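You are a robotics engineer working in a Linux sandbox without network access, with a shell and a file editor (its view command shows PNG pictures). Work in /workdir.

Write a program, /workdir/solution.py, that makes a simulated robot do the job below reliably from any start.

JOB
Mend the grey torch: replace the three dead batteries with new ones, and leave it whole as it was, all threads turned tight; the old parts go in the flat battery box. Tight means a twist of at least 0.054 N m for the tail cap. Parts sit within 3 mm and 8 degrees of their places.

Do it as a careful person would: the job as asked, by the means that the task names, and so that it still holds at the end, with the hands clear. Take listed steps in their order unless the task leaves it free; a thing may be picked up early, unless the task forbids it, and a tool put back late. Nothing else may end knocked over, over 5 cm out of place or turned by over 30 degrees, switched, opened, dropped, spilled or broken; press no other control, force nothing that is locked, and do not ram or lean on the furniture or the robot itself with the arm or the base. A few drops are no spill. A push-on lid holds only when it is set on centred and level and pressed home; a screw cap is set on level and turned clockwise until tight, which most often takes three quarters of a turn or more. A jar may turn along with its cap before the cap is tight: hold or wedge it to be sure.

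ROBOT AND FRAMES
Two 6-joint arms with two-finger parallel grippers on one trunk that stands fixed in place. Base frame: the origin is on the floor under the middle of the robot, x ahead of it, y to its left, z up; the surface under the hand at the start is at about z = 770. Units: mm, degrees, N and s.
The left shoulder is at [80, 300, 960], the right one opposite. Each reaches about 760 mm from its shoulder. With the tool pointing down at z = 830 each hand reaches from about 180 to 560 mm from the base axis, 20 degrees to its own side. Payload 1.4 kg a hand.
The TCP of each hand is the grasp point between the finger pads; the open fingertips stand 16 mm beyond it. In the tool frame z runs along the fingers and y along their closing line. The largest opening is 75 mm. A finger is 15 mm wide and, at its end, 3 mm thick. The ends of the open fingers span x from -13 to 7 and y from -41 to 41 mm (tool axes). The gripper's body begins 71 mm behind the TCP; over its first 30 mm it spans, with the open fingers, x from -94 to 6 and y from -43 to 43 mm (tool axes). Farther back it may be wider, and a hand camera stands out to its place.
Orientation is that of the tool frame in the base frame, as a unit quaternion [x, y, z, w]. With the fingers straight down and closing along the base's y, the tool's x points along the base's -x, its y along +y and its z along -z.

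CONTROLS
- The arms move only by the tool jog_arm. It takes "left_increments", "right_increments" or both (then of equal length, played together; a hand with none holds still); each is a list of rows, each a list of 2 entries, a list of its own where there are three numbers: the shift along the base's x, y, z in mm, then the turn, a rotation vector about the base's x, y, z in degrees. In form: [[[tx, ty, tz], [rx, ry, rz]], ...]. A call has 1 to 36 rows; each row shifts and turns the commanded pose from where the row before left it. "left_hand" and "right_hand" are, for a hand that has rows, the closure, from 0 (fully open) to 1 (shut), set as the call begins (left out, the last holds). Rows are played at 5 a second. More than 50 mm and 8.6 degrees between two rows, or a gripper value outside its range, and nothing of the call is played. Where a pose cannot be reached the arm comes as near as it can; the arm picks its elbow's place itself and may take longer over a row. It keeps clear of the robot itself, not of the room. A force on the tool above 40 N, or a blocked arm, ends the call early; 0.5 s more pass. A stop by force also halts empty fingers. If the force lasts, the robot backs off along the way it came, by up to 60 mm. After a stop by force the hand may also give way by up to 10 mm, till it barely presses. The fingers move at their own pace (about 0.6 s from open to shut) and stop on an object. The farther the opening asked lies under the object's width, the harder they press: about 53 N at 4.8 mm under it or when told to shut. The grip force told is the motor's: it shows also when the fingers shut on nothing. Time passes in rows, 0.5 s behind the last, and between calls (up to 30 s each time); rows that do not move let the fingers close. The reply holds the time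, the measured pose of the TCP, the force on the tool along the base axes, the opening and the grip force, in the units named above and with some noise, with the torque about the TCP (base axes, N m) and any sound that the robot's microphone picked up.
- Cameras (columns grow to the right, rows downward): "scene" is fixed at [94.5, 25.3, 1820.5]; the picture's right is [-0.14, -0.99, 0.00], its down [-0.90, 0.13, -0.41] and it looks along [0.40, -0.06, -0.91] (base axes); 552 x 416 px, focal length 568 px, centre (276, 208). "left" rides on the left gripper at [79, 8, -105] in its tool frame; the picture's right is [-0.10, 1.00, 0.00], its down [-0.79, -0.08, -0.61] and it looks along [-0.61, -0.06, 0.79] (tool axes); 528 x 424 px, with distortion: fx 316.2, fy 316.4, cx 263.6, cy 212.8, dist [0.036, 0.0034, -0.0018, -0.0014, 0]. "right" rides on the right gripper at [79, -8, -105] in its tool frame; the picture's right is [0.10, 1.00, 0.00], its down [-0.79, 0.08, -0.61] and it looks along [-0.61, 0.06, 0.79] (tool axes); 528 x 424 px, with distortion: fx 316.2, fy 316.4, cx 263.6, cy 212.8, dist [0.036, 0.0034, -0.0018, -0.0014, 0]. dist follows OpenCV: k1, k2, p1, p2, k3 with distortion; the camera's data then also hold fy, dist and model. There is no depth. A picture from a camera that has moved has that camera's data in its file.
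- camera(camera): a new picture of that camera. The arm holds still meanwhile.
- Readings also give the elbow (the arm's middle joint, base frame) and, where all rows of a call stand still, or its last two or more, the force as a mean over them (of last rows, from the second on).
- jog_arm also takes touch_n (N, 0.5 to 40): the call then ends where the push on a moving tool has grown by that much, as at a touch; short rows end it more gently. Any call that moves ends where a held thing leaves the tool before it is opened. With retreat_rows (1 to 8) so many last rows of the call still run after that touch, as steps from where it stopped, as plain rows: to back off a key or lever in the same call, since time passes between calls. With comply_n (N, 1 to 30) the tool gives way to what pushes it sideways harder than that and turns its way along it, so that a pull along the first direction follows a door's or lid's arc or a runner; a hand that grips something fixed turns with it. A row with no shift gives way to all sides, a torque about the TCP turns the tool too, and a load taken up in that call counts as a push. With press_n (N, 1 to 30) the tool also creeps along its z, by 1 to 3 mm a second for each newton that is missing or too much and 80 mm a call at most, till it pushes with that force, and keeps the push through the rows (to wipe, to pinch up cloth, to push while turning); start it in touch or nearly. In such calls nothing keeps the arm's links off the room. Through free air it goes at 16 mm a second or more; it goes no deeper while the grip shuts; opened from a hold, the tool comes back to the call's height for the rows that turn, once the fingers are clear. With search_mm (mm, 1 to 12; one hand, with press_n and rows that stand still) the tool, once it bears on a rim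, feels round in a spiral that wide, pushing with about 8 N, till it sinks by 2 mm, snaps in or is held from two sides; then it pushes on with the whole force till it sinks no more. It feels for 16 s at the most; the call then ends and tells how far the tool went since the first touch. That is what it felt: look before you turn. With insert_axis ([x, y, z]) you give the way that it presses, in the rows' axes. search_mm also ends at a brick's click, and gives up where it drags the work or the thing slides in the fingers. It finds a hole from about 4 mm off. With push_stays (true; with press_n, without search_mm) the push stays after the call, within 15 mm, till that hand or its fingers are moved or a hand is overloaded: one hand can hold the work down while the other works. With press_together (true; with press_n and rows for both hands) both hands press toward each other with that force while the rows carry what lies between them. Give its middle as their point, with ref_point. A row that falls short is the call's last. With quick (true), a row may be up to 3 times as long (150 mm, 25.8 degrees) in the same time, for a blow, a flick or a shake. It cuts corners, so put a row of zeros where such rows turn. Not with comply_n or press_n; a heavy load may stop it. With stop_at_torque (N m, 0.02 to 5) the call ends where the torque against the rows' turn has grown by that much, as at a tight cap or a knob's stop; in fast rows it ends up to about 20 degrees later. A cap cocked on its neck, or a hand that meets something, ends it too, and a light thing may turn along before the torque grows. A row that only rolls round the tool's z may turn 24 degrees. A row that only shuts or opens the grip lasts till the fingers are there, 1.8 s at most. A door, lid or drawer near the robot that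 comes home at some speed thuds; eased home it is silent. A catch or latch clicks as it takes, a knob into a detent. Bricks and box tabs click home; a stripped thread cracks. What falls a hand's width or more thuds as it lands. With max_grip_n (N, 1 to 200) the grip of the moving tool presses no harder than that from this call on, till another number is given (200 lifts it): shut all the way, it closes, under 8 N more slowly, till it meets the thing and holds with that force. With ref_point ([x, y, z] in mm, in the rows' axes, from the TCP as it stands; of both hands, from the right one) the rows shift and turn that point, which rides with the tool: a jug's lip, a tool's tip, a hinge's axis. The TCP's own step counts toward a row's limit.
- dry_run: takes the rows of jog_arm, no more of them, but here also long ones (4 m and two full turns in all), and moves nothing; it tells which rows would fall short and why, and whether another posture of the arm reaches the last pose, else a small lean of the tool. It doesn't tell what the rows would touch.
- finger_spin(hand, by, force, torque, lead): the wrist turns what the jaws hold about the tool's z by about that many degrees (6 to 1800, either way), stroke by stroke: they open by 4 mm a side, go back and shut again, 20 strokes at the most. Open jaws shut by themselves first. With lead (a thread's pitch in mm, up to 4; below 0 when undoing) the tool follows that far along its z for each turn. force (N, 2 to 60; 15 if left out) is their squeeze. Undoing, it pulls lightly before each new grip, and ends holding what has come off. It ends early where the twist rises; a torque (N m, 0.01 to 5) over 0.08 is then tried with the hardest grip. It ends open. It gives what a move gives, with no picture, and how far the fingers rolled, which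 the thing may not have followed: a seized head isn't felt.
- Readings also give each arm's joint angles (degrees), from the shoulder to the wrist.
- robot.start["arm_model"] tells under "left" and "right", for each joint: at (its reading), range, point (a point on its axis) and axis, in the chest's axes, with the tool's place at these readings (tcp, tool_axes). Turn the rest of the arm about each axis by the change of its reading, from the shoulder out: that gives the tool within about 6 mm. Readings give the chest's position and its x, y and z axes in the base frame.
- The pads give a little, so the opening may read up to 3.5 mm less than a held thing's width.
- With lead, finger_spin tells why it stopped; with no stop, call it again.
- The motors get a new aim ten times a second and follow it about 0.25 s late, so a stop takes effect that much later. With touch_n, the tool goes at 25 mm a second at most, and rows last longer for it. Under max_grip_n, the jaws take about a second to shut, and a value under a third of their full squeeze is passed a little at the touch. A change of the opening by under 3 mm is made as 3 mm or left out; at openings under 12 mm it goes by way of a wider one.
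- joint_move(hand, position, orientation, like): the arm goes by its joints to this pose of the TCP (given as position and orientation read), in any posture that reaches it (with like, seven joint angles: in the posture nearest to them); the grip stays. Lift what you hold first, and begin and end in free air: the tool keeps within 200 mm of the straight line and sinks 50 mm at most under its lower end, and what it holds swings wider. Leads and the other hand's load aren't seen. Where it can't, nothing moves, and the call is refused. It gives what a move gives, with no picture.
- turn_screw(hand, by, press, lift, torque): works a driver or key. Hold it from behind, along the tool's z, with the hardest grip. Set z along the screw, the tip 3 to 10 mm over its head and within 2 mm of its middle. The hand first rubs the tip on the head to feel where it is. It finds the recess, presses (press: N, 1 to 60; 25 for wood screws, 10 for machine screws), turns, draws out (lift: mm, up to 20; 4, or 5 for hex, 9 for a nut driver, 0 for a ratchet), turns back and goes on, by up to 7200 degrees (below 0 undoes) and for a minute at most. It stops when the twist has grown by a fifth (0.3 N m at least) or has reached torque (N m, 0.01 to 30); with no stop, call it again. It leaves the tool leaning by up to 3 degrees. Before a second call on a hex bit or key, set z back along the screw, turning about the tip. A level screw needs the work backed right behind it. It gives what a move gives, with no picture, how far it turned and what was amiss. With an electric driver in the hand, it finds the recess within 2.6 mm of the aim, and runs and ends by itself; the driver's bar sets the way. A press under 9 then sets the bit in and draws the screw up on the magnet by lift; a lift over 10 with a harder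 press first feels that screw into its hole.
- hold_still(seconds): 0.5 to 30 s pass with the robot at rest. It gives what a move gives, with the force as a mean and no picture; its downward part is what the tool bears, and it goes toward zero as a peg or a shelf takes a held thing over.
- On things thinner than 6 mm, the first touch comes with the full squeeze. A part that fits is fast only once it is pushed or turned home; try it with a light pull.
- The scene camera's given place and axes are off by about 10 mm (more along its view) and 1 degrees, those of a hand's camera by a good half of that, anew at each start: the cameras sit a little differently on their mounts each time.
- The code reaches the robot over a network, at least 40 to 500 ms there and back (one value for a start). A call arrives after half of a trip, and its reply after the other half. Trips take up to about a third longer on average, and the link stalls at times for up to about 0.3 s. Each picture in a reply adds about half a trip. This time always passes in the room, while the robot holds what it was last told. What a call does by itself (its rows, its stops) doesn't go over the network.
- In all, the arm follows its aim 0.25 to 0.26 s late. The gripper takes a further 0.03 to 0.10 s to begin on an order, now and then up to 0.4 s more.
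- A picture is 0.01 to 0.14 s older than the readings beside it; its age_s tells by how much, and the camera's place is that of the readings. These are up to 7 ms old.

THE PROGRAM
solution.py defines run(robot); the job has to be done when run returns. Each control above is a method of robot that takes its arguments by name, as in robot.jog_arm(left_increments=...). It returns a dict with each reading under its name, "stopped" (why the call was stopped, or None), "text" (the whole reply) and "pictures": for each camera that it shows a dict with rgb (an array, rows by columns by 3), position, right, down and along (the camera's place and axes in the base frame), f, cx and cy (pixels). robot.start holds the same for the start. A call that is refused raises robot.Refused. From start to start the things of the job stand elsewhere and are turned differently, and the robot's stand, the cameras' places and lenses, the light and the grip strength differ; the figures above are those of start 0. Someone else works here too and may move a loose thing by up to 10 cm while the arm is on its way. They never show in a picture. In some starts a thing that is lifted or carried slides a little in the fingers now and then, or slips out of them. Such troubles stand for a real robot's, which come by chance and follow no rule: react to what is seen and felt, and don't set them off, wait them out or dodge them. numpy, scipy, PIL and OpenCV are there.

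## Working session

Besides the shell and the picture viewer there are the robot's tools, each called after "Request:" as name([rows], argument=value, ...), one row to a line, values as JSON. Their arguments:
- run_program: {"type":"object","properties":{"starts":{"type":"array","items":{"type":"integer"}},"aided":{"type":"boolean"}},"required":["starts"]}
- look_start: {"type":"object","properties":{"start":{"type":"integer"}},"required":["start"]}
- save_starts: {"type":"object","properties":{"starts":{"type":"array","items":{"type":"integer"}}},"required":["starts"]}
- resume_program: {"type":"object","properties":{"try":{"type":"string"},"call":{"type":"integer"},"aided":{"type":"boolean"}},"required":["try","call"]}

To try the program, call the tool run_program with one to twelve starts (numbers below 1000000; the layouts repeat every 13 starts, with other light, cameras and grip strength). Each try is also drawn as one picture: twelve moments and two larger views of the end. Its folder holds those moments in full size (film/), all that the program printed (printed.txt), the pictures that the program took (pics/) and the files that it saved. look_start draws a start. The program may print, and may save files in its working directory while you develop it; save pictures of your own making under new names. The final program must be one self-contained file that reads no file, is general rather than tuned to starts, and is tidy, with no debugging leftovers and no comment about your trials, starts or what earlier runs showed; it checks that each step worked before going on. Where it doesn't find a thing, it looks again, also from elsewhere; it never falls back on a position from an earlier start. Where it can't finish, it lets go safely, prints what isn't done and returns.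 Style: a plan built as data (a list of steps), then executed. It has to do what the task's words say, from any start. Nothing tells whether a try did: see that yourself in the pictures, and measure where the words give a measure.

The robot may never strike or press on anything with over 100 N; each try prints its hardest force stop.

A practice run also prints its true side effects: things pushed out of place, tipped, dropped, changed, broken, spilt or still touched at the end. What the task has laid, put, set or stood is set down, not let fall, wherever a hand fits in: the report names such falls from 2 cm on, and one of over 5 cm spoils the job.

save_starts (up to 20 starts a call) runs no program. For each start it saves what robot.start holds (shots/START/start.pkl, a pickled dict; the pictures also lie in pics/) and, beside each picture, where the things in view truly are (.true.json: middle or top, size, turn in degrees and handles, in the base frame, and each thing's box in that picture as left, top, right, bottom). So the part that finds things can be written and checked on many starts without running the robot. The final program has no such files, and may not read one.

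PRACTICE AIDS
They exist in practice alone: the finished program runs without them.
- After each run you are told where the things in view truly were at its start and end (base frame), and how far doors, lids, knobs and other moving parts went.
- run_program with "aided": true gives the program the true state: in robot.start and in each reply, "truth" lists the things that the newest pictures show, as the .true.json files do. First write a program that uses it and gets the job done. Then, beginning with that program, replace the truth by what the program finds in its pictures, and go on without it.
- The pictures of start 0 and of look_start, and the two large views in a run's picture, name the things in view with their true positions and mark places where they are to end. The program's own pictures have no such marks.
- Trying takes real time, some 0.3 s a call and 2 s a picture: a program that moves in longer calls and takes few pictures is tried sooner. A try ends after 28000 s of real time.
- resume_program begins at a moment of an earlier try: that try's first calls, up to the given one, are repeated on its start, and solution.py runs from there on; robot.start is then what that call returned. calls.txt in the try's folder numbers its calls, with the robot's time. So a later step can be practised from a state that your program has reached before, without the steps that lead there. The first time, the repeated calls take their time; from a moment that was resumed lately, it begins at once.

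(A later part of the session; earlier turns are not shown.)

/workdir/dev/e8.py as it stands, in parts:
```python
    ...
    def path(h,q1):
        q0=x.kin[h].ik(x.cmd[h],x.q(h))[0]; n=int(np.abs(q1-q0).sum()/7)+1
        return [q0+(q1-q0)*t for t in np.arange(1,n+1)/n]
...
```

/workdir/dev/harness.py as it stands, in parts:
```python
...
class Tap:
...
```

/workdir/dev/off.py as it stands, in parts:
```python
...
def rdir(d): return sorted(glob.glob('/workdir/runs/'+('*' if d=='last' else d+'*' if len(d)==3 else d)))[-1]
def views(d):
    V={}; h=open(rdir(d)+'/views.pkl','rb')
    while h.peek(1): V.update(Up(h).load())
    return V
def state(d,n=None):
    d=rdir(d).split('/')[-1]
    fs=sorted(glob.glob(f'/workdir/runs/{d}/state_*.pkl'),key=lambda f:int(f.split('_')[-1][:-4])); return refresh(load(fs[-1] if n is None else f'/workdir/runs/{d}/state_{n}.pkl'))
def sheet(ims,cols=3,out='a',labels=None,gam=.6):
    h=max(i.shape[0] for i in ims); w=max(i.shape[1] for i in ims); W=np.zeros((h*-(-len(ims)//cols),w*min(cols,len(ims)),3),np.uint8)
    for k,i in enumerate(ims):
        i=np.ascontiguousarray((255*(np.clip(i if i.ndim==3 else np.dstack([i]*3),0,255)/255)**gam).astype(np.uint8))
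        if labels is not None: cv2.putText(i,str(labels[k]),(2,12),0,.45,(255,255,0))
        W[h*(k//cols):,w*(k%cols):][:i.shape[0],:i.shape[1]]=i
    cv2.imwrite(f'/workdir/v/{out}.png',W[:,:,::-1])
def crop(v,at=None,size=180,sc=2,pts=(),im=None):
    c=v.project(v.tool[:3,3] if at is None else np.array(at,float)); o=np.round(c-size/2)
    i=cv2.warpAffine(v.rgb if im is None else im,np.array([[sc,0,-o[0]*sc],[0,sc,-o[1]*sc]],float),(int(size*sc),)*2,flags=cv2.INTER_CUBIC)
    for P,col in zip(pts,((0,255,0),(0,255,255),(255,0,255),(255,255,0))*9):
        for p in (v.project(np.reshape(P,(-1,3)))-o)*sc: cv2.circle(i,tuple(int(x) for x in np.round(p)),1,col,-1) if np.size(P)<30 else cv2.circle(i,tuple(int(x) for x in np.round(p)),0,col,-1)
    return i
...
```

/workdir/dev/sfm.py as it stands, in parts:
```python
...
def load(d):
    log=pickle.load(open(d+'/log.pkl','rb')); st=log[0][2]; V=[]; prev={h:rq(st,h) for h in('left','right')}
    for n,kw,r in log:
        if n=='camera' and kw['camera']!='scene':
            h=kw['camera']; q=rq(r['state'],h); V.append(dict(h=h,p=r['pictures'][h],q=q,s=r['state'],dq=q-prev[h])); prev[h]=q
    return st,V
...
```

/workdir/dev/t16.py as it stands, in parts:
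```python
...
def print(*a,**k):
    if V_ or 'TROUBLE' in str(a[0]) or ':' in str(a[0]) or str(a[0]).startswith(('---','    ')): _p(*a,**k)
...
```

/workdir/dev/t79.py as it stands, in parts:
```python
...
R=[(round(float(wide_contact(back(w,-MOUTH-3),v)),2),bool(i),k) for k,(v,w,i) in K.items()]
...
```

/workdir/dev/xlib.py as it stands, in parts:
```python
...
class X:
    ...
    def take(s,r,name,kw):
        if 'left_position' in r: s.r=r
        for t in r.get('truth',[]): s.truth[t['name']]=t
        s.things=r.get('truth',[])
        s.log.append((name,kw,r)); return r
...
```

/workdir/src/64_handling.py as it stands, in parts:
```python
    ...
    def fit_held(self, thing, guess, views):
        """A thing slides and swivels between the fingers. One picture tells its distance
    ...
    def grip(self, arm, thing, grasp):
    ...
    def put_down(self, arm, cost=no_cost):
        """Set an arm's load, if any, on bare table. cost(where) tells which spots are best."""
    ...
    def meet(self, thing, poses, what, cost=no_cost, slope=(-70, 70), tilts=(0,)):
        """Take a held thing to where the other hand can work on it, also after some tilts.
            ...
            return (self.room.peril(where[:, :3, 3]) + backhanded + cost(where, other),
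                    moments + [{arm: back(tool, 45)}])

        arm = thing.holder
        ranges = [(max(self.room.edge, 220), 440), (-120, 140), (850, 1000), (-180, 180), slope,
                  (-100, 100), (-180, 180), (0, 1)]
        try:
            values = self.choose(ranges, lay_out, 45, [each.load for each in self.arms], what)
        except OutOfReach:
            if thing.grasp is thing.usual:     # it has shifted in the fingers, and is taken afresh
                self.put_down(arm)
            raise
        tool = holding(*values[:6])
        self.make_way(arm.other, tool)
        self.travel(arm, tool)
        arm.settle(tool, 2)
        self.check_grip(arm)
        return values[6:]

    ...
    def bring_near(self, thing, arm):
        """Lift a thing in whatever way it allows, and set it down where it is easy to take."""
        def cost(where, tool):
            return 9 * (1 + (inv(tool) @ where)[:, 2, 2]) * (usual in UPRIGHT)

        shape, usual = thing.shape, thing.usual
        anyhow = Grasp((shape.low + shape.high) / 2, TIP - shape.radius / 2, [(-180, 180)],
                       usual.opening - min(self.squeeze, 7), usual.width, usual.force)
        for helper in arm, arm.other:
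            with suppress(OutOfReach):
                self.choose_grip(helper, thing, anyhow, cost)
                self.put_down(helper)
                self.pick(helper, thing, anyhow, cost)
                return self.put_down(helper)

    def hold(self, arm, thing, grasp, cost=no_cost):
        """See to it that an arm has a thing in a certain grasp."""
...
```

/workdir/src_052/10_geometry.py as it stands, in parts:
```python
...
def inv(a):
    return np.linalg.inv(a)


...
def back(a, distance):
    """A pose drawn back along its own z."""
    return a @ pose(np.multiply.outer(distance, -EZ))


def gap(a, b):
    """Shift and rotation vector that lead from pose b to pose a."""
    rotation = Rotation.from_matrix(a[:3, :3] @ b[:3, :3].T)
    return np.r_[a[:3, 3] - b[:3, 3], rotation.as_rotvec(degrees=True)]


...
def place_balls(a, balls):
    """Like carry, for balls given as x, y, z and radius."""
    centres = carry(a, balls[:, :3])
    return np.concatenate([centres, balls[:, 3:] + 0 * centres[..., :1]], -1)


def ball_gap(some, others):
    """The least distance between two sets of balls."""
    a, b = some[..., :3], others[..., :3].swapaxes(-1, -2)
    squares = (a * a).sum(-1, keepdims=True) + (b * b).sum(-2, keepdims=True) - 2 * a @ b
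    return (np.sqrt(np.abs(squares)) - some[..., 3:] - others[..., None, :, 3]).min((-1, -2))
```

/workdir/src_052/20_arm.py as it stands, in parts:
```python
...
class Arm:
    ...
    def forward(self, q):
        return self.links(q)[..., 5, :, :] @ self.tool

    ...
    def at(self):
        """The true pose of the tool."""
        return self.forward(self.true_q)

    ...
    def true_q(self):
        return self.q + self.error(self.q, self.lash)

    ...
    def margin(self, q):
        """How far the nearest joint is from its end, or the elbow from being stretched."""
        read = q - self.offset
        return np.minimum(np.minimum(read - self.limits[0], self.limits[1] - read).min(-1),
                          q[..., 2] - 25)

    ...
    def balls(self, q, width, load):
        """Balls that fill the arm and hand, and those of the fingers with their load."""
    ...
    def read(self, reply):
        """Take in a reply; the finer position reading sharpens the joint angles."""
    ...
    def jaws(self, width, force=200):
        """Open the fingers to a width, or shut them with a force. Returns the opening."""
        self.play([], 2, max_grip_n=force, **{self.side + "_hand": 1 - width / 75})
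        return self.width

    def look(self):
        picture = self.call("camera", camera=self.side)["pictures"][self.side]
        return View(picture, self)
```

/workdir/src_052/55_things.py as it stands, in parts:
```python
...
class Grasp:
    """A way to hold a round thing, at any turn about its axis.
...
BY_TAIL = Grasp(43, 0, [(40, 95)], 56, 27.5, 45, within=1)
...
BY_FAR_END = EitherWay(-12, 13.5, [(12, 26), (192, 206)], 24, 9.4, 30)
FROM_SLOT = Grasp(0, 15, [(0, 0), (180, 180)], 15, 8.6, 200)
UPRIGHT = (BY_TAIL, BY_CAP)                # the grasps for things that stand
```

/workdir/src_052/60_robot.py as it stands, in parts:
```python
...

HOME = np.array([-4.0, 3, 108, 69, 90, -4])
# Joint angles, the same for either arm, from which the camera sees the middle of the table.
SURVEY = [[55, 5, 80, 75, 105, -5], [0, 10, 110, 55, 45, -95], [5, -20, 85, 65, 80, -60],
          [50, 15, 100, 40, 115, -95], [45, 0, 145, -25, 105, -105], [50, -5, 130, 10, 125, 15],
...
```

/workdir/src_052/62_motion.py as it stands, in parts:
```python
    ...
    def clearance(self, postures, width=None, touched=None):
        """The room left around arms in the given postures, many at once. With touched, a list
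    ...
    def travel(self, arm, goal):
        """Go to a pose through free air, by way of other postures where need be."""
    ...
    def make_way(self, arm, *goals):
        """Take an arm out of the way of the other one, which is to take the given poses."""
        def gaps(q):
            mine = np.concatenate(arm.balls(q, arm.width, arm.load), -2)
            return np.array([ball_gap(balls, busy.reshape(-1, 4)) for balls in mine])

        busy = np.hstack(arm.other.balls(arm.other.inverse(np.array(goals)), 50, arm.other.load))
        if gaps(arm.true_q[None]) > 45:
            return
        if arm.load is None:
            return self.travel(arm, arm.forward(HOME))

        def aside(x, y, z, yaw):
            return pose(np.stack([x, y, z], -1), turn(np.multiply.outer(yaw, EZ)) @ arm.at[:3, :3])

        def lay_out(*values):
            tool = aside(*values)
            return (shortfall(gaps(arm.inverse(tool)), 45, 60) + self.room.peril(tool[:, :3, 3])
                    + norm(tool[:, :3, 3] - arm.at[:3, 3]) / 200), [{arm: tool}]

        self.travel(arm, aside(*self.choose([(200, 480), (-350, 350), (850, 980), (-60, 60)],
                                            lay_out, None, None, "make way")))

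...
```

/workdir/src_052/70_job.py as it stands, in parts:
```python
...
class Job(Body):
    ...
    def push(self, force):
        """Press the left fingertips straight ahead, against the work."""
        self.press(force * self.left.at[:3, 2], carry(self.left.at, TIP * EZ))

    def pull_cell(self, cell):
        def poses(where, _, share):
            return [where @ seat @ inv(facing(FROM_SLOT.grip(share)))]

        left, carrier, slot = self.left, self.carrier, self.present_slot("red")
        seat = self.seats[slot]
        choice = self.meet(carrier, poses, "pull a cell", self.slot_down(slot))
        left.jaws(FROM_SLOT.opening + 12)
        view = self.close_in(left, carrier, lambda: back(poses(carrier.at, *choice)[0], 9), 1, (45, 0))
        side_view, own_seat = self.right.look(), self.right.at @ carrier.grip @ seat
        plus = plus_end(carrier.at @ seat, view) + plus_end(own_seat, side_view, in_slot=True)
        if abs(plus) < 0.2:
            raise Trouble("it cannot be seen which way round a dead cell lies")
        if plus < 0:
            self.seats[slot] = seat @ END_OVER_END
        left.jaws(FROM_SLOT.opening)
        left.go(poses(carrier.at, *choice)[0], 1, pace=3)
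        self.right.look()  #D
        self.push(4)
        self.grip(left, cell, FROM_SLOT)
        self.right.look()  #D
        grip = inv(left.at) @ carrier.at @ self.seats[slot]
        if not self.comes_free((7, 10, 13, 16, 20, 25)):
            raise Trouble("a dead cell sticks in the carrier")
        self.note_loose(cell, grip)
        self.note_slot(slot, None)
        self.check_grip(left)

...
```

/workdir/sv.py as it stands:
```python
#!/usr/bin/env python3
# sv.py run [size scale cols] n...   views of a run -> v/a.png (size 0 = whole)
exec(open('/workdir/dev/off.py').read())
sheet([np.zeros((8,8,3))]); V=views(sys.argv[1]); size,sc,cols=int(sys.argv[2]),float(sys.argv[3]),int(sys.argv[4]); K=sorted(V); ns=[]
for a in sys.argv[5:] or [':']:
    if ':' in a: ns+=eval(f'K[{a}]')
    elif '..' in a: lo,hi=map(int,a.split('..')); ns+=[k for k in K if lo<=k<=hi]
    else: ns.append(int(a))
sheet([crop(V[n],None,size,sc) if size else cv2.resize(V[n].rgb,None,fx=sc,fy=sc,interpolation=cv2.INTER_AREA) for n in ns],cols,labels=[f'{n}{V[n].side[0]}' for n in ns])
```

```bash
cd /workdir; cat > dev/t104.py <<'E'
exec(open('/workdir/dev/off.py').read())
import re
for run,n0 in (('052_start92',597),('051_start83',None)):
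    L=open(rdir(run)+'/log.txt').read()
    J=state(run,n0) if n0 else state(run)
    log=load(rdir(run)+'/log.pkl'); R={n:r for n,_,_,r in log}
    for m in re.finditer(r'! (\d+) jog_arm None (.*would meet.*)',L):
        n=int(m[1]); 
        for a in J.arms: a.read(R[n])
        l,r=J.arms
        B=[a.balls(a.true_q[None],a.width,None) for a in J.arms]
        print(run,n,m[2][:150]); print('  ',l.q.round(),l.at[:3,3].round(),r.q.round(),r.at[:3,3].round(),'clear',J.clearance({l:l.true_q[None],r:r.true_q[None]},None,[]), 'body',ball_gap(B[0][0],B[1][0]),'fore',ball_gap(B[0][0][:,:7],B[1][0][:,:7]))
print(J.left.forward(HOME)[:3,3])
E
python3 dev/t104.py; grep -n "def balls" -A22 src/20_arm.py; grep -h "would meet" runs/0[45]*/log.txt | cut -c1-140 | sort | uniq -c | sort -rn | head
```

```text
052_start92 645 ['right hand out of reach, approached as far as the arm can: row 2 (row 2: the arm would meet the other arm; short by 15.0 mm and 0.0 degrees)']
   [ -4.   2. 108.  67.  89.  -4.] [307. 315. 950.] [ 62.  57.  53.  47.  81. -25.] [324. 173. 827.] clear [14.96] body [24.66] fore [86.19]
052_start92 648 ['right hand out of reach, approached as far as the arm can: row 1 (row 1: the arm would meet the other arm; short by 14.0 mm and 1.0 degrees)']
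   [ -4.   2. 108.  67.  89.  -4.] [306. 315. 950.] [ 62.  57.  53.  47.  81. -25.] [324. 173. 827.] clear [14.69] body [24.49] fore [86.03]
051_start83 207 ['left hand out of reach, approached as far as the arm can: row 3 (row 3: the arm would meet the other arm; short by 4.0 mm and 1.0 degrees)']
   [ 76.  36.  95.  -0. 150. -47.] [ 339. -119.  943.] [ 41.  33.  75.  68. 114. -32.] [ 417. -117.  941.] clear [30.07] body [54.07] fore [54.07]
[310.95 315.35 947.3 ]
148:    def balls(self, q, width, load):
149-        """Balls that fill the arm and hand, and those of the fingers with their load."""
150-        tool, pivots, axes = self.skeleton(q)
151-        forearm = np.insert(np.linspace(pivots[..., 2, :], pivots[..., 3, :], 6, axis=-2), 3, 42, -1)
152-        motor = np.insert(pivots[..., 4:5, :] + 25 * self.sign * axes[..., 4:5, :], 3, 38, -1)
153-        tips = finger_balls(width)
154-        if load is not None:
155-            tips = np.vstack([tips, place_balls(load.grip, load.shape.balls)])
156-        return (np.concatenate([forearm, motor, place_balls(tool, HAND_BALLS)], -2),
157-                place_balls(tool, tips))
158-
159-    # -- readings and motion
160-
161-    def read(self, reply):
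162-        """Take in a reply; the finer position reading sharpens the joint angles."""
163-        q = np.array(reply[self.side + "_joint angles"])[JOINTS]
164-        tool, jacobian = self.jacobian(q)
165-        shift, miss = jacobian[:3], carry(self.base, reply[self.side + "_position"]) - tool[:3, 3]
166-        q = q + shift.T @ np.linalg.solve(shift @ shift.T + 4 * np.eye(3), miss)
167-        self.lash = np.clip(self.lash + (q - self.q) / np.maximum(BACKLASH, 0.1), -1, 1)
168-        self.q = q
169-        self.width = reply[self.side + "_grip_width"]
170-        self.force = np.array(reply[self.side + "_wrist_force"])
      1   ! 929 jog_arm None ["right hand out of reach, approached as far as the arm can: row 4 (row 4: the arm would meet the robot's body; short b
      1   ! 927 jog_arm None ["right hand out of reach, approached as far as the arm can: row 5 (row 5: the arm would meet the robot's body; short b
      1   ! 925 jog_arm None ["right hand out of reach, approached as far as the arm can: row 5 (row 5: the arm would meet the robot's body; short b
      1   ! 923 jog_arm None ["right hand out of reach, approached as far as the arm can: row 3 (row 3: the arm would meet the robot's body; short b
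      1   ! 86 jog_arm None ["left hand out of reach, approached as far as the arm can: row 12 (row 12: the arm would meet the robot's body; short b
      1   ! 754 jog_arm None ["left hand out of reach, approached as far as the arm can: row 2 (row 2: the arm would meet the robot's body; short by
      1   ! 738 jog_arm None ["left hand out of reach, approached as far as the arm can: row 2 (row 2: the arm would meet the robot's body; short by
      1   ! 736 jog_arm None ['left hand out of reach, approached as far as the arm can: row 2 (row 2: the arm would meet the other arm; short by 7.
      1   ! 709 jog_arm None ["left hand out of reach, approached as far as the arm can: row 1 (row 1: the arm would meet the robot's body; short by
      1   ! 676 jog_arm None ["left hand out of reach, approached as far as the arm can: row 1 (row 1: the arm would meet the robot's body; short by
```

```bash
cd /workdir; python3 - <<'E'
import sys
sys.path.insert(0,'/workdir/dev'); from ed import *
sub('62','''            return self.travel(arm, arm.forward(HOME))

        def aside''','''            return self.travel(arm, arm.forward(HOME if gaps(HOME[None]) > 35 else OUTWARD))

        def aside''')
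sub('60','''HOME = np.array([-4.0, 3, 108, 69, 90, -4])
''','''HOME = np.array([-4.0, 3, 108, 69, 90, -4])
OUTWARD = np.array([-34.0, 3, 108, 69, 90, -34])           # farther out of the other arm's way
''')
sub('64','''        """Lift a thing in whatever way it allows, and set it down where it is easy to take."""''',
'''        """Lift a thing in whatever way it allows, and set it down where it is easy to take.
        Tells whether there was such a way."""''',
'''                return self.put_down(helper)

''','''                self.put_down(helper)
                return True
        return False

''',
'''        except OutOfReach:
            self.bring_near(thing, arm)
            raise
''','''        except OutOfReach:
            balls = place_balls(thing.at, thing.shape.balls)
            beside = [each for each in self.things if each is not thing and each.holder is None
                      and ball_gap(balls, place_balls(each.at, each.shape.balls)) < 10]
            any(self.bring_near(each, arm) for each in [thing] + beside)
            raise
''')
E
cat > dev/t105.py <<'E'
exec(open('/workdir/dev/off.py').read())
J=state('052_start92',597); TAP=Tap.__new__(Tap); TAP.n=0
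for a in J.arms: print(a.forward(OUTWARD)[:3,3].round(),a.margin(OUTWARD),J.clearance({a:OUTWARD[None]},75),a.forward(OUTWARD)[:3,0].round(2),a.forward(HOME)[:3,0].round(2))
for run,st,ns in (('052_start99',1060,(1083,1188,1190)),('051_start88',1302,(1303,1305)),('052_start96',1271,(1272,)),('052_start98',1092,(1090,))):
    J=state(run,1302) if run=='051_start88' else state(run); V=views(run); t=J.torch
    first=None
    for n in ns:
        v=V[n]; shape,guess=v.fits[0][:2]
        first=inv(v.tool)@guess if first is None else first
        J.left.q=v.q; J.left.lash=v.lash; t.holder=J.left; t.grasp=BY_TAIL; t.grip=first
        t0=time.time(); w,s=J.fit_held(t,J.left.at@first,[v]); print(run,n,round(s,2),round(time.time()-t0,1),gap(inv(J.left.at)@w,first))
E
python3 dev/t105.py; sed -n 1,60p dev/t97.py
```

```text
[261. 454. 951.] 21.572003595203043 [101.03] [-1.  0. -0.] [-1.  0. -0.]
[ 265. -459.  949.] 21.930431194904074 [100.61] [-1.  0.  0.] [-1.  0.  0.]
052_start99 1083 0.42 4.4 [ 0.12  0.03  0.26 -0.51 -0.13  0.  ]
052_start99 1188 0.52 0.1 [ 0.2   0.01  0.39 -0.28 -0.14 -0.  ]
052_start99 1190 0.46 0.1 [ 0.2   0.08  0.48 -0.19 -0.2  -0.  ]
051_start88 1303 0.52 4.1 [31.7  -1.95  3.04  0.38 45.95  0.15]
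051_start88 1305 0.41 4.1 [31.62 -2.05  2.83  0.36 45.66  0.15]
052_start96 1272 0.43 4.0 [ 0.13  0.15  0.37  0.07  0.14 -0.  ]
052_start98 1090 0.44 4.1 [ 0.17 -0.08  0.26 -0.31  0.32 -0.  ]
# mock with injected faults: t97.py seed0 seed1
src=open('/workdir/dev/t16.py').read()
exec(src[:src.index('for s in map')])
_pl=Arm.play; R=None; EV=[]
def fall(j,t):
    for _ in range(50):
        p=t.at[:2,3]+R.normal(size=2)*30
        w=placed(*p,j.room.top+t.shape.radius,R.uniform(-180,180),0)
        b=place_balls(w,t.shape.balls)
        if (j.room.leeway(b[:,:3])-b[:,3]).min()>0 and all(ball_gap(b,place_balls(e.at,e.shape.balls))>0 for e in j.things if e is not t and e.holder is None): return w
def play(a,commands,rest=1,others=(),**o):
    _pl(a,commands,rest,others,**o)
    if len(commands)>3 and a.load is not None and not EV and TAP.n>WHEN and a.at[2,3]>800 and (not WHAT or a.load.name==WHAT[0] and STEP.startswith(WHAT[1])):
        w=fall(J,a.load)
        if w is not None:
            a.load.fallen=w; a.width=0; EV.append((TAP.n,a.load.name,w[:2,3].round())); raise Trouble('slip '+str(EV[-1]))
Arm.play=play
def spot(s,t,views):
    t.seen_at(t.__dict__.pop('fallen',t.at)); return True
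Body.spot=spot
Job.spot_cells=lambda s,v:[setattr(c,'shape',FRESH_SHAPE) for c in s.fresh if hasattr(c,'fallen')]
WHAT=os.environ.get('WHAT','').split(':') if os.environ.get('WHAT') else None
L=[0,1,2,3,4,5,6,7,9,10,11]
for seed in range(int(sys.argv[1]),int(sys.argv[2])):
    R=np.random.default_rng(seed); np.random.seed(seed); s=L[seed%11]; EV.clear(); WHEN=R.integers(5,590) if not os.environ.get('WHAT') else 0
    J=j=layout(s); j.torch.shape=TORCH_SHAPE; j.cap.shape=CAP_SHAPE; [setattr(d,'shape',DEAD_SHAPE) for d in j.dead]; t=time.time(); j.torch_place=j.torch.place=pose(np.array([p for n,p in j.T if n=='torch'][0])-[3,0,2.5]); j.things=[j.torch]+j.fresh; print('--- seed',seed,'layout',s,WHEN)
    j.room.box[:2,3]=np.array([p for n,p in j.T if n=='flat battery box'][0][:2])-[3,0]
    for c,p in zip(j.fresh,sorted([p for n,p in j.T if n=='new white battery'],key=lambda p:p[1])): c.place=pose(np.array(p)-[3,0,2.5]); c.shape=RACKED_SHAPE
    try:
      plan=make_plan(j)[2:]
      if WHAT and WHAT[0]!='carrier':
          plan=[p for p in plan if not any(w in p[0] for w in ('cell','carrier','box'))]
      for st in plan:
        STEP=st[0]
        if not carry_out(j,*st): _p('FAILED',seed,st[0]); break
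        if st[0]=='take out the carrier': j.carrier.sighted=j.carrier.grip=j.carrier.grip@twirl(s*60+30)
    except Exception: _p('CRASH',seed,traceback.format_exc()[-600:])
    _p('END',seed,round(TAP.t),gap(j.torch.at,j.torch_place)[:3].round()); sys.stdout.flush()
```

```bash
cd /workdir; for x in "90 497" "92 532" "91 713" "96 815"; do set -- $x; echo "--- $1"; grep -B13 "TROUBLE $2" runs/052_start$1/log.txt | grep -v "^    T" | cut -c1-140; done; cat dev/t99.py | head -20
```

```text
--- 90
  measure 464 r carrier [ -0.1  -0.3  -1.4 -11.9   3.8  -1.6] 0.36 turn -12+-8 err 3
  grip 469 carrier 52.9
  measure 473 r carrier [-0.   0.1  1.   7.2 -2.   0.4] 1.0 turn 8+-5 err -3
  askew [  7.43 112.57]
  choose pull a cell [ 268.85 -113.86  907.96 -166.34   -1.32  -79.65   38.13    0.36] 2.57
  measure 478 r carrier [-0.1  0.4  0.3  2.4  0.6  0.1] 1.0 turn -2+-4 err -2
  measure 481 l carrier [ 0.5 -1.4  2.  -2.2 -1.4 -0.5] 0.63 turn 2+-3 err -4
  measure 483 l carrier [-0.3  0.3 -0.6 -2.4 -0.8  0.2] 0.73 turn 2+-4 err -5
  ring [ 1.14 -0.04]
  ring [0.77 0.14]
  grip 495 dead cell 8.6
  ! 497 jog_arm stopped in row 5 (left hand): the held thing left the tool; the commanded pose is now the measured one ['stopped in row 5 (l
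pull out dead cell 2: stopped in row 5 (left hand): the held thing left the tool; the commanded pose is now the measured one
  TROUBLE 497 ['carry_out', 'pull_cell', 'comes_free', 'press', 'play']
--- 92
  measure 497 r carrier [ 1.7  0.6  0.5 -0.1 -0.7  0.8] 0.43 turn 0+-4 err -4
  grip 504 carrier 52.8
  measure 508 r carrier [ 0.2  0.1 -0.5 -0.   0.  -0. ] 1.0 turn 0+-5 err -3
  askew [113.57   6.43]
  choose pull a cell [ 354.15  117.8   891.78 -149.02    1.29  -77.05 -149.68    0.37] 2.67
  measure 513 r carrier [ 0.   0.   0.   2.1  1.3 -0.1] 1.0 turn -2+-2 err 2
  measure 516 l carrier [-0.2 -0.1 -0.2 -2.8 -0.2 -0.3] 0.52 turn 2+-3 err -1
  measure 520 l carrier [ 0.5  0.6  0.3 -1.7 -2.   0.8] 0.54 turn 2+-4 err -1
  ring [0.02 0.79]
  ring [-0.01  0.78]
  grip 530 dead cell 8.6
  ! 532 jog_arm stopped in row 5 (left hand): the held thing left the tool; the commanded pose is now the measured one ['stopped in row 5 (l
pull out dead cell 2: stopped in row 5 (left hand): the held thing left the tool; the commanded pose is now the measured one
  TROUBLE 532 ['carry_out', 'pull_cell', 'comes_free', 'press', 'play']
--- 91
  measure 674 r carrier [  8.5   6.   -2.7  -2.8   4.2 -18.2] 0.45 turn 0+-7 err -2
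  measure 680 r carrier [ 0.9  0.3 -0.4 -5.3  0.6 -2. ] 0.47 turn -5+-8 err -2
  measure 682 r carrier [ 0.1 -5.6  0.5 -0.1 -2.5 16.3] 0.25 turn -2+-6 err 18
  grip 687 carrier 54.1
  measure 691 r carrier [ 0.   0.   0.2 -4.8 -1.1  0.5] 1.0 turn -5+-6 err 11
  askew [6.05]
  choose pull a cell [ 434.13    6.41  854.54 -150.96  -30.7   -68.15   -3.16    0.16] 1.97
  measure 697 r carrier [ 0.2 -0.2 -0.1  1.9  1.1  1.3] 1.0 turn -2+-5 err 16
  measure 700 l carrier [-1.   4.6 -7.1 -5.2 -1.2 -1.2] 0.56 turn 5+-7 err 8
  measure 707 l carrier [  1.4  -0.6   2.  -19.6 -13.2 -14.1] 0.48 turn 28+-8 err -18
  ring [0.14 0.02]
  ring [-0.06 -0.03]
pull out dead cell 3: it cannot be seen which way round a dead cell lies
  TROUBLE 713 ['carry_out', 'pull_cell']
--- 96
  choose set down the new cell [ 514.19  256.02  -14.47 -180.     -0.02    0.31] 0.37
  measure 776 l new cell [0. 0. 0. 0. 0. 0.] 0.0
  measure 789 l new cell [-3.3  4.5 -1.3  0.   0.5  0.6] 0.94
== mark 789 t=1224 fetch new cell 3 18:22 283 MB
  measure 790 r carrier [ 0.5  0.6 -1.5  7.   2.1  1.8] 1.0 turn -8+-7 err 4
  askew [1.07]
  choose pick up the new cell [0.37 0.3 ] 0.65
  measure 793 l new cell [ 5.  -0.1 -1.1 -0.   0.7 -0.6] 1.41
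  measure 798 l new cell [ 1.9 -0.1 -0.8  0.   0.2  0.1] 1.44
  measure 802 l new cell [-0.4 -0.  -0.9 -0.   0.3 -0.1] 1.35
  unsettled 812 [-0.75  0.01 -2.27 -0.01  0.08 -0.26]
  grip 0.0
put in new cell 3: the left hand got no proper hold of the new cell
  TROUBLE 815 ['carry_out', 'put_in_cell', 'seat_cell', 'hold', 'pick', 'grip']
import re,glob,numpy as np
rows=[]
for f in sorted(glob.glob('/workdir/runs/05[01]_*/log.txt')+glob.glob('/workdir/runs/049_*/log.txt')):
    L=open(f).read().split('\n')
    for i,l in enumerate(L):
        if 'choose pull a cell' in l:
            ms=[];res=None;w=None
            for m in L[i+1:i+22]:
                g=re.match(r'  measure \d+ (\w) carrier .* turn (-?\d+)\+-(\d+) err (-?\d+)',m)
                if g and w is None: ms.append((g[1],int(g[2]),int(g[3]),int(g[4])))
                g=re.match(r'  grip \d+ dead cell ([\d.]+)',m)
                if g and w is None: w=float(g[1])
                if 'TROUBLE' in m: res='slip' if w else 'other';break
                if 'mark' in m: res='ok';break
            if len(ms)==3 and res in('ok','slip'): rows.append((f.split('/')[-2],ms,w,res))
for r in rows:
    if r[3]=='slip' or r[2]<8.75: print(r)
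e=np.array([[m[3] for m in r[1]] for r in rows]); t=np.array([[m[1] for m in r[1]] for r in rows]); d=np.array([[m[2] for m in r[1]] for r in rows])
print(len(rows),'mean',e.mean(0).round(1),'rms',np.sqrt((e**2).mean(0)).round(1),'doubt',d.mean(0).round(1))
for a in (0,.25,.5,.75,1): print(a,np.sqrt(((a*e[:,0]+(1-a)*e[:,2])**2).mean()).round(2))
```

```bash
cd /workdir; sed -i 's/05\[01\]_/05[012]_/' dev/t99.py; python3 dev/t99.py | cut -c1-140; python3 - <<'E'
import re,glob,collections
C=collections.Counter()
for f in sorted(glob.glob('/workdir/runs/05[012]_*/log.txt')):
    L=open(f).read().split('\n')
    for i,l in enumerate(L):
        g=re.match(r'  grip \d+ dead cell ([\d.]+)',l)
        if g and any('pull' in x for x in L[i+1:i+4]):
            k=0; res='ok'
            for m in L[i+1:i+10]:
                if m.startswith('  pull'): k+=1
                if 'left the tool' in m: res='slip'; break
                if 'mark' in m or 'measure' in m: break
            C[(float(g[1]),res,k)]+=1
for k in sorted(C): print(k,C[k])
E
```

```text
('049_start53', [('r', -8, 3, 0), ('l', 2, 4, -1), ('l', 2, 4, -3)], 8.8, 'slip')
('049_start54', [('r', 0, 3, 0), ('l', 2, 6, -2), ('l', 2, 9, -6)], 8.7, 'slip')
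('049_start60', [('r', 2, 3, -3), ('l', -5, 4, 1), ('l', -5, 4, 4)], 8.7, 'ok')
('049_start60', [('r', 0, 3, 2), ('l', 5, 4, -4), ('l', 2, 7, -6)], 8.4, 'slip')
('049_start64', [('r', 0, 3, -2), ('l', 2, 3, -4), ('l', 5, 6, -8)], 8.4, 'slip')
('049_start64', [('r', 0, 4, 1), ('l', 0, 4, 2), ('l', -8, 5, 8)], 8.6, 'slip')
('050_start69', [('r', 8, 4, -6), ('l', -5, 4, 2), ('l', 5, 8, -6)], 8.7, 'ok')
('050_start77', [('r', 5, 5, -6), ('l', -5, 5, -1), ('l', 10, 8, -10)], 8.5, 'ok')
('051_start83', [('r', 5, 3, -3), ('l', -5, 2, 3), ('l', -2, 3, 6)], 8.6, 'slip')
('051_start85', [('r', -2, 3, 5), ('l', 5, 4, -1), ('l', 2, 4, -6)], 8.6, 'slip')
('051_start85', [('r', 0, 3, 1), ('l', 5, 6, -4), ('l', 2, 9, -8)], 8.6, 'slip')
('051_start85', [('r', 0, 2, 2), ('l', 5, 5, -2), ('l', 0, 5, -4)], 9.0, 'slip')
('051_start87', [('r', -2, 3, 4), ('l', 5, 4, 1), ('l', 0, 4, 0)], 8.8, 'slip')
('052_start90', [('r', -2, 4, -2), ('l', 2, 3, -4), ('l', 2, 4, -5)], 8.6, 'slip')
('052_start90', [('r', -5, 4, 4), ('l', 2, 3, 0), ('l', 2, 3, -3)], 8.6, 'ok')
('052_start92', [('r', -2, 2, 2), ('l', 2, 3, -1), ('l', 2, 4, -1)], 8.6, 'slip')
('052_start94', [('r', 0, 3, 4), ('l', 5, 3, -3), ('l', 2, 4, -6)], 8.7, 'ok')
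('052_start95', [('r', 0, 4, 4), ('l', 2, 3, 1), ('l', 2, 2, -2)], 8.7, 'ok')
('052_start96', [('r', 0, 4, 5), ('l', 5, 4, 4), ('l', 5, 4, -6)], 8.7, 'ok')
('052_start97', [('r', 2, 3, 5), ('l', 5, 3, 1), ('l', -2, 3, 2)], 8.7, 'ok')
119 mean [ 0.   0.  -0.6] rms [3.6 2.8 4.3] doubt [3.6 4.  4.5]
0 4.31
0.25 3.29
0.5 2.7
0.75 2.83
1 3.59
0 3 47 8.94 2
3 6 45 8.93 3
6 9 22 8.8 7
9 40 5 8.98 0
[(-1, -13, 9.0), (-2, -8, 8.4), (1, 8, 8.6), (0, -11, 9.0), (-6, -10, 8.5), (-4, -8, 8.8), (1, 7, 8.9), (1, -8, 8.6), (2, 7, 9.3), (-4, 9, 9
(8.5, 'ok', 2) 1
(8.6, 'ok', 2) 1
(8.6, 'slip', 0) 4
(8.6, 'slip', 1) 1
(8.7, 'ok', 2) 5
(8.8, 'ok', 2) 15
(8.8, 'ok', 3) 2
(8.8, 'slip', 0) 1
(8.9, 'ok', 2) 8
(9.0, 'ok', 2) 34
(9.0, 'ok', 3) 2
(9.0, 'slip', 0) 1
(9.1, 'ok', 2) 8
(9.2, 'ok', 2) 4
(9.3, 'ok', 2) 1
```

```bash
cd /workdir; ./sv.py 052_start90 150 2.6 4 484..500; python3 - <<'E'
exec(open('/workdir/dev/off.py').read())
ims=[];lab=[]
for run,lo,hi in (('052_start90',484,540),('052_start92',524,570)):
    V=views(run)
    for n in sorted(V):
        if lo<=n<=hi and V[n].side=='right' and V[n].tag.endswith('pull_cell'): ims.append(crop(V[n],back(V[n].tool,-7)[:3,3],110,2.4)); lab.append(f'{run[-2:]} {n}')
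sheet(ims,6,labels=lab)
E
```

```text
(no output)
```

View /workdir/v/a.png

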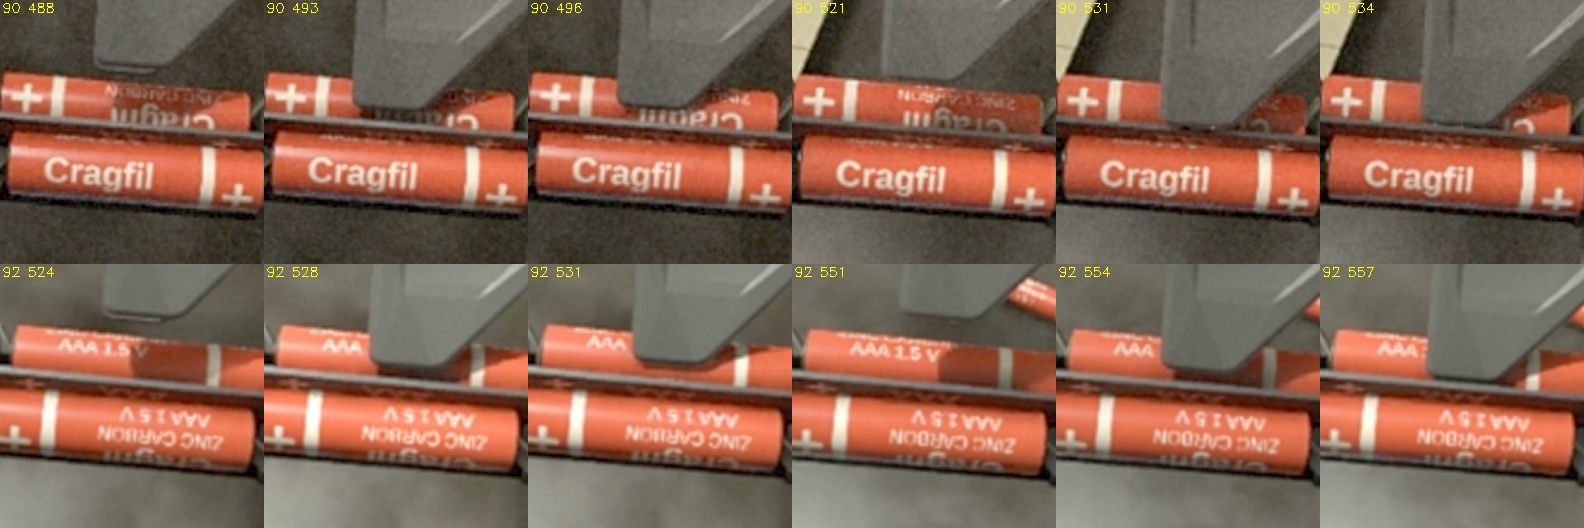

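```bash
cd /workdir; python3 - <<'E'
import sys
sys.path.insert(0,'/workdir/dev'); from ed import *
sub('70','''        self.push(4)
        self.grip(left, cell, FROM_SLOT)
        self.right.look()  #D
''','''        self.push(4)
        self.grip(left, cell, FROM_SLOT)
        if left.width < FROM_SLOT.width - 0.3:                      # only the very tips have it
            left.jaws(FROM_SLOT.opening)
            self.push(8)
            self.grip(left, cell, FROM_SLOT)
        self.right.look()  #D
''')
sub('55','''FROM_SLOT = Grasp(0, 15, [(0, 0), (180, 180)], 15, 8.6, 200)''','''FROM_SLOT = Grasp(0, 15, [(0, 0), (180, 180)], 15, 8.95, 200)''')
E
grep -n "FROM_SLOT" src/*.py | cut -c1-120; sed -n 171,305p src/20_arm.py; python3 dev/t80.py 052_start96 801 815 left | cut -c1-150
```

```text
src/55_things.py:120:FROM_SLOT = Grasp(0, 15, [(0, 0), (180, 180)], 15, 8.95, 200)
src/70_job.py:250:            return [where @ seat @ inv(facing(FROM_SLOT.grip(share)))]
src/70_job.py:255:        left.jaws(FROM_SLOT.opening + 12)
src/70_job.py:263:        left.jaws(FROM_SLOT.opening)
src/70_job.py:267:        self.grip(left, cell, FROM_SLOT)
src/70_job.py:268:        if left.width < FROM_SLOT.width - 0.3:                      # only the very tips have it
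src/70_job.py:269:            left.jaws(FROM_SLOT.opening)
src/70_job.py:271:            self.grip(left, cell, FROM_SLOT)
src/70_job.py:379:        left.jaws(FROM_SLOT.opening)
        self.moment = np.array(reply[self.side + "_moment"])

    def rows(self, commands):
        """The rows that lead through joint commands."""
        rows, last = [], self.forward(self.command)
        for command in commands:
            self.command = np.clip(command, self.limits[0] + 1, self.limits[1] - 1)
            tool = self.forward(self.command)
            step, last = gap(tool, last), tool
            parts = int(max(norm(step[:3]) / 45, norm(step[3:]) / 8.4)) + 1
            rows += [(step.reshape(2, 3) @ self.base[:3, :3] / parts).tolist()] * parts
        return rows

    def play(self, commands, rest=1, others=(), **options):
        """Run through joint commands; others are commands for the other arm meanwhile."""
        rows = {self: self.rows(commands)}
        if len(others):
            rows[self.other] = self.other.rows(others)
        count = max(map(len, rows.values())) + rest
        for first in range(0, count, 36):
            for arm in rows:
                padded = rows[arm] + [STILL] * (count - len(rows[arm]))
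                options[arm.side + "_increments"] = padded[first:first + 36]
            reply = self.call("jog_arm", **options)
            if reply["stopped"]:
                raise Trouble(reply["stopped"])
            if "out of reach" in reply["text"]:
                for arm in rows:
                    arm.anchor()
                break
        for arm in self, self.other:
            if arm.load is not None and arm.width < arm.held_width - 5:
                raise Trouble(f"the {arm.load.name} has slipped")

    def anchor(self):
        """Aim the arm at where it is: after a call that was cut short, its aim is not known."""
        self.command, tool = self.q, inv(self.base) @ self.forward(self.q)
        with suppress(Trouble):
            self.call("joint_move", hand=self.side, position=tool[:3, 3].tolist(),
                      orientation=Rotation.from_matrix(tool[:3, :3]).as_quat().tolist(),
                      like=np.insert(self.q, 2, 0).tolist())

    def strain(self, q, force, point):
        """The lead of the joints' commands with which the tool exerts a force at a point."""
        tool, jacobian = self.jacobian(q)
        moment = np.cross(point - tool[:3, 3], force) / 1000
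        return jacobian.T @ np.r_[np.degrees(force) / 1000, moment] / STIFFNESS

    def band(self, q):
        return self.roughness * (BAND + DRAG * np.abs(self.weight(q)))

    def leading(self, path):
        """Commands for a run through true joint angles: each joint is led by its friction."""
        commands, last, lean = [], self.true_q, np.zeros(6)
        for q in path:
            band = self.band(q)
            lean = np.clip(lean + 4 * (q - last) / band, -1, 1)
            self.bias = self.bias * np.exp(-norm(q - last) / 100)
            commands.append(q - self.error(q, self.lash) + self.bias + band * lean)
            last = q
        return commands

    def follow(self, path, rest=1):
        self.play(self.leading(path), rest)
        if len(path) and norm(gap(self.forward(path[-1]), self.at)) > 30:
            raise Trouble(f"the {self.side} hand fell short")

    def learn(self, before):
        """Correct the friction band from how the joints have come to rest in free air."""
        lag, motion, band = self.command - self.q - self.bias, self.q - before, self.band(self.q)
        slid = np.abs(motion) > 0.12
        way = np.sign(np.where(slid, motion, lag))
        surprise = (lag - way * band) * np.where(slid, lag * way > 0, np.abs(lag) > band)
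        self.bias = np.clip(self.bias + 0.45 * surprise, -1.5, 1.5)
        self.roughness = np.clip(self.roughness + 0.08 * way * surprise / band, 0.6, 1.6)

    def line(self, goals, pace=25.0):
        """True joint angles along the straight ways from pose to pose, pace mm apart."""
        tools = [self.at]
        for goal in goals:
            start, step = tools[-1], gap(goal, tools[-1])
            count = int(max(norm(step[:3]) / pace, norm(step[3:]) / min(7.5, pace))) + 1
            tools += [moved(start, step * share) for share in np.arange(1, count + 1) / count]
        return list(self.solve(np.array(tools[1:])))

    def swing(self, goal_q, start=None):
        """True joint angles along the straight way in joint space."""
        q = self.true_q if start is None else start
        count = int(norm((goal_q - q) * [1.3, 1.3, 1.3, 1, 1, 1]) / 7) + 1
        return list(np.linspace(q, goal_q, count + 1)[1:])

    def settle(self, goal, within, tries=10):
        """Creep up on a pose. Joints land a little at random, so few are moved at a time."""
        slack, learnt = max(1.3, within), (self.bias, self.roughness)
        scale = np.repeat([1 / within, 1 / slack], 3)
        for count in range(tries):
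            tool, jacobian = self.jacobian(self.true_q)
            miss, jacobian = gap(goal, tool) * scale, jacobian * scale[:, None]
            if norm(miss.reshape(2, 3)).max() < 1 + (count / 8) ** 2:
                return
            used = jacobian * SUBSETS[:, None]
            steps = np.linalg.solve(used.transpose(0, 2, 1) @ used + 0.02 / slack ** 2 * np.eye(6),
                                    (miss @ used)[..., None])[..., 0] * SUBSETS
            scatter = 0.1 ** 2 * (used ** 2).sum((1, 2))
            step = steps[(norm(miss - steps @ jacobian.T) ** 2 + scatter).argmin()]
            before = self.q
            self.play([self.q + self.bias + step + np.sign(step) * (self.band(self.q) - 0.08)])
            self.learn(before)
        print("  unsettled", TAP.n, gap(goal, self.at))  #D
        self.bias, self.roughness = learnt         # something other than friction holds the arm

    def go(self, goal, within=None, pace=25.0):
        self.follow(self.line([goal], pace), rest=2)
        if within:
            self.settle(goal, within)

    def go_on(self, goal):
        """Carry on a move in about the same way, without a jerk: the joints keep their lead."""
        self.play([self.command + q - self.true_q for q in self.line([goal], 2)], 2)

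    def back_off(self, distance):
        """Draw the hand straight back, as far as the joints allow."""
        path = self.inverse(back(self.at, np.linspace(0, distance, distance // 8 + 2)))
        self.follow(path[np.minimum.accumulate(self.margin(path)) > -3][1:], 2)

    def jaws(self, width, force=200):
        """Open the fingers to a width, or shut them with a force. Returns the opening."""
        self.play([], 2, max_grip_n=force, **{self.side + "_hand": 1 - width / 75})
        return self.width

    def look(self):
        picture = self.call("camera", camera=self.side)["pictures"][self.side]
        return View(picture, self)


== 052_start96
801 1239.3 w 25.2 0.0 [530.5, 260.8, 791.5] [2.5, -0.3, -0.4] [1.3, 0.5, -1.8] [('l', 2)]  
803 1240.6 w 25.2 0.0 [530.1, 261.0, 791.0] [2.2, -1.0, 0.9] [1.2, -0.3, -2.0] [('l', 2)]  
804 1241.6 w 25.2 0.1 [530.2, 261.1, 790.8] [3.5, -0.5, 0.8] [1.4, 0.4, -1.8] [('l', 2)]  
805 1242.6 w 25.2 0.1 [525.5, 261.8, 786.5] [9.0, -0.5, 2.4] [1.1, 0.3, -0.9] [('l', 2)]  
806 1243.7 w 25.2 0.1 [534.5, 261.4, 795.0] [-7.8, -0.2, -0.1] [1.2, -0.5, -2.3] [('l', 2)]  
807 1244.7 w 25.2 0.1 [527.7, 261.6, 786.7] [9.5, -0.3, 2.3] [1.5, 1.2, -1.6] [('l', 2)]  
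808 1245.7 w 25.2 0.0 [530.4, 261.1, 793.1] [-6.9, 0.6, -1.1] [1.6, -0.1, -1.4] [('l', 2)]  
809 1246.8 w 25.2 0.1 [528.1, 261.0, 786.8] [6.1, 0.8, 1.8] [1.4, 0.4, -1.1] [('l', 2)]  
810 1247.8 w 25.2 0.1 [530.2, 261.0, 792.4] [-5.7, 1.0, -1.2] [1.3, 0.3, -1.0] [('l', 2)]  
811 1248.8 w 25.3 0.1 [526.8, 261.3, 786.6] [8.7, -0.6, 2.5] [2.4, 0.4, -1.9] [('l', 2)]  
812 1249.9 w 25.2 0.1 [530.1, 261.0, 792.6] [-7.2, 0.4, -0.7] [2.3, -0.7, -1.6] [('l', 2)]  
813 1251.1 w 0.0 36.3 [533.2, 261.5, 800.6] [2.6, 0.2, 1.5] [1.1, 0.0, -0.7] [('l', 2)] 50 
814 1252.3 w 24.0 0.1 [532.7, 261.0, 800.4] [-3.7, -0.7, 0.8] [1.1, 0.3, -1.6] [('l', 2)] 200 
815 1254.5 w 24.0 0.1 [535.4, 261.8, 845.7] [7.5, 0.1, -1.8] [0.9, -0.4, -0.4] [('l', 8)]  
```

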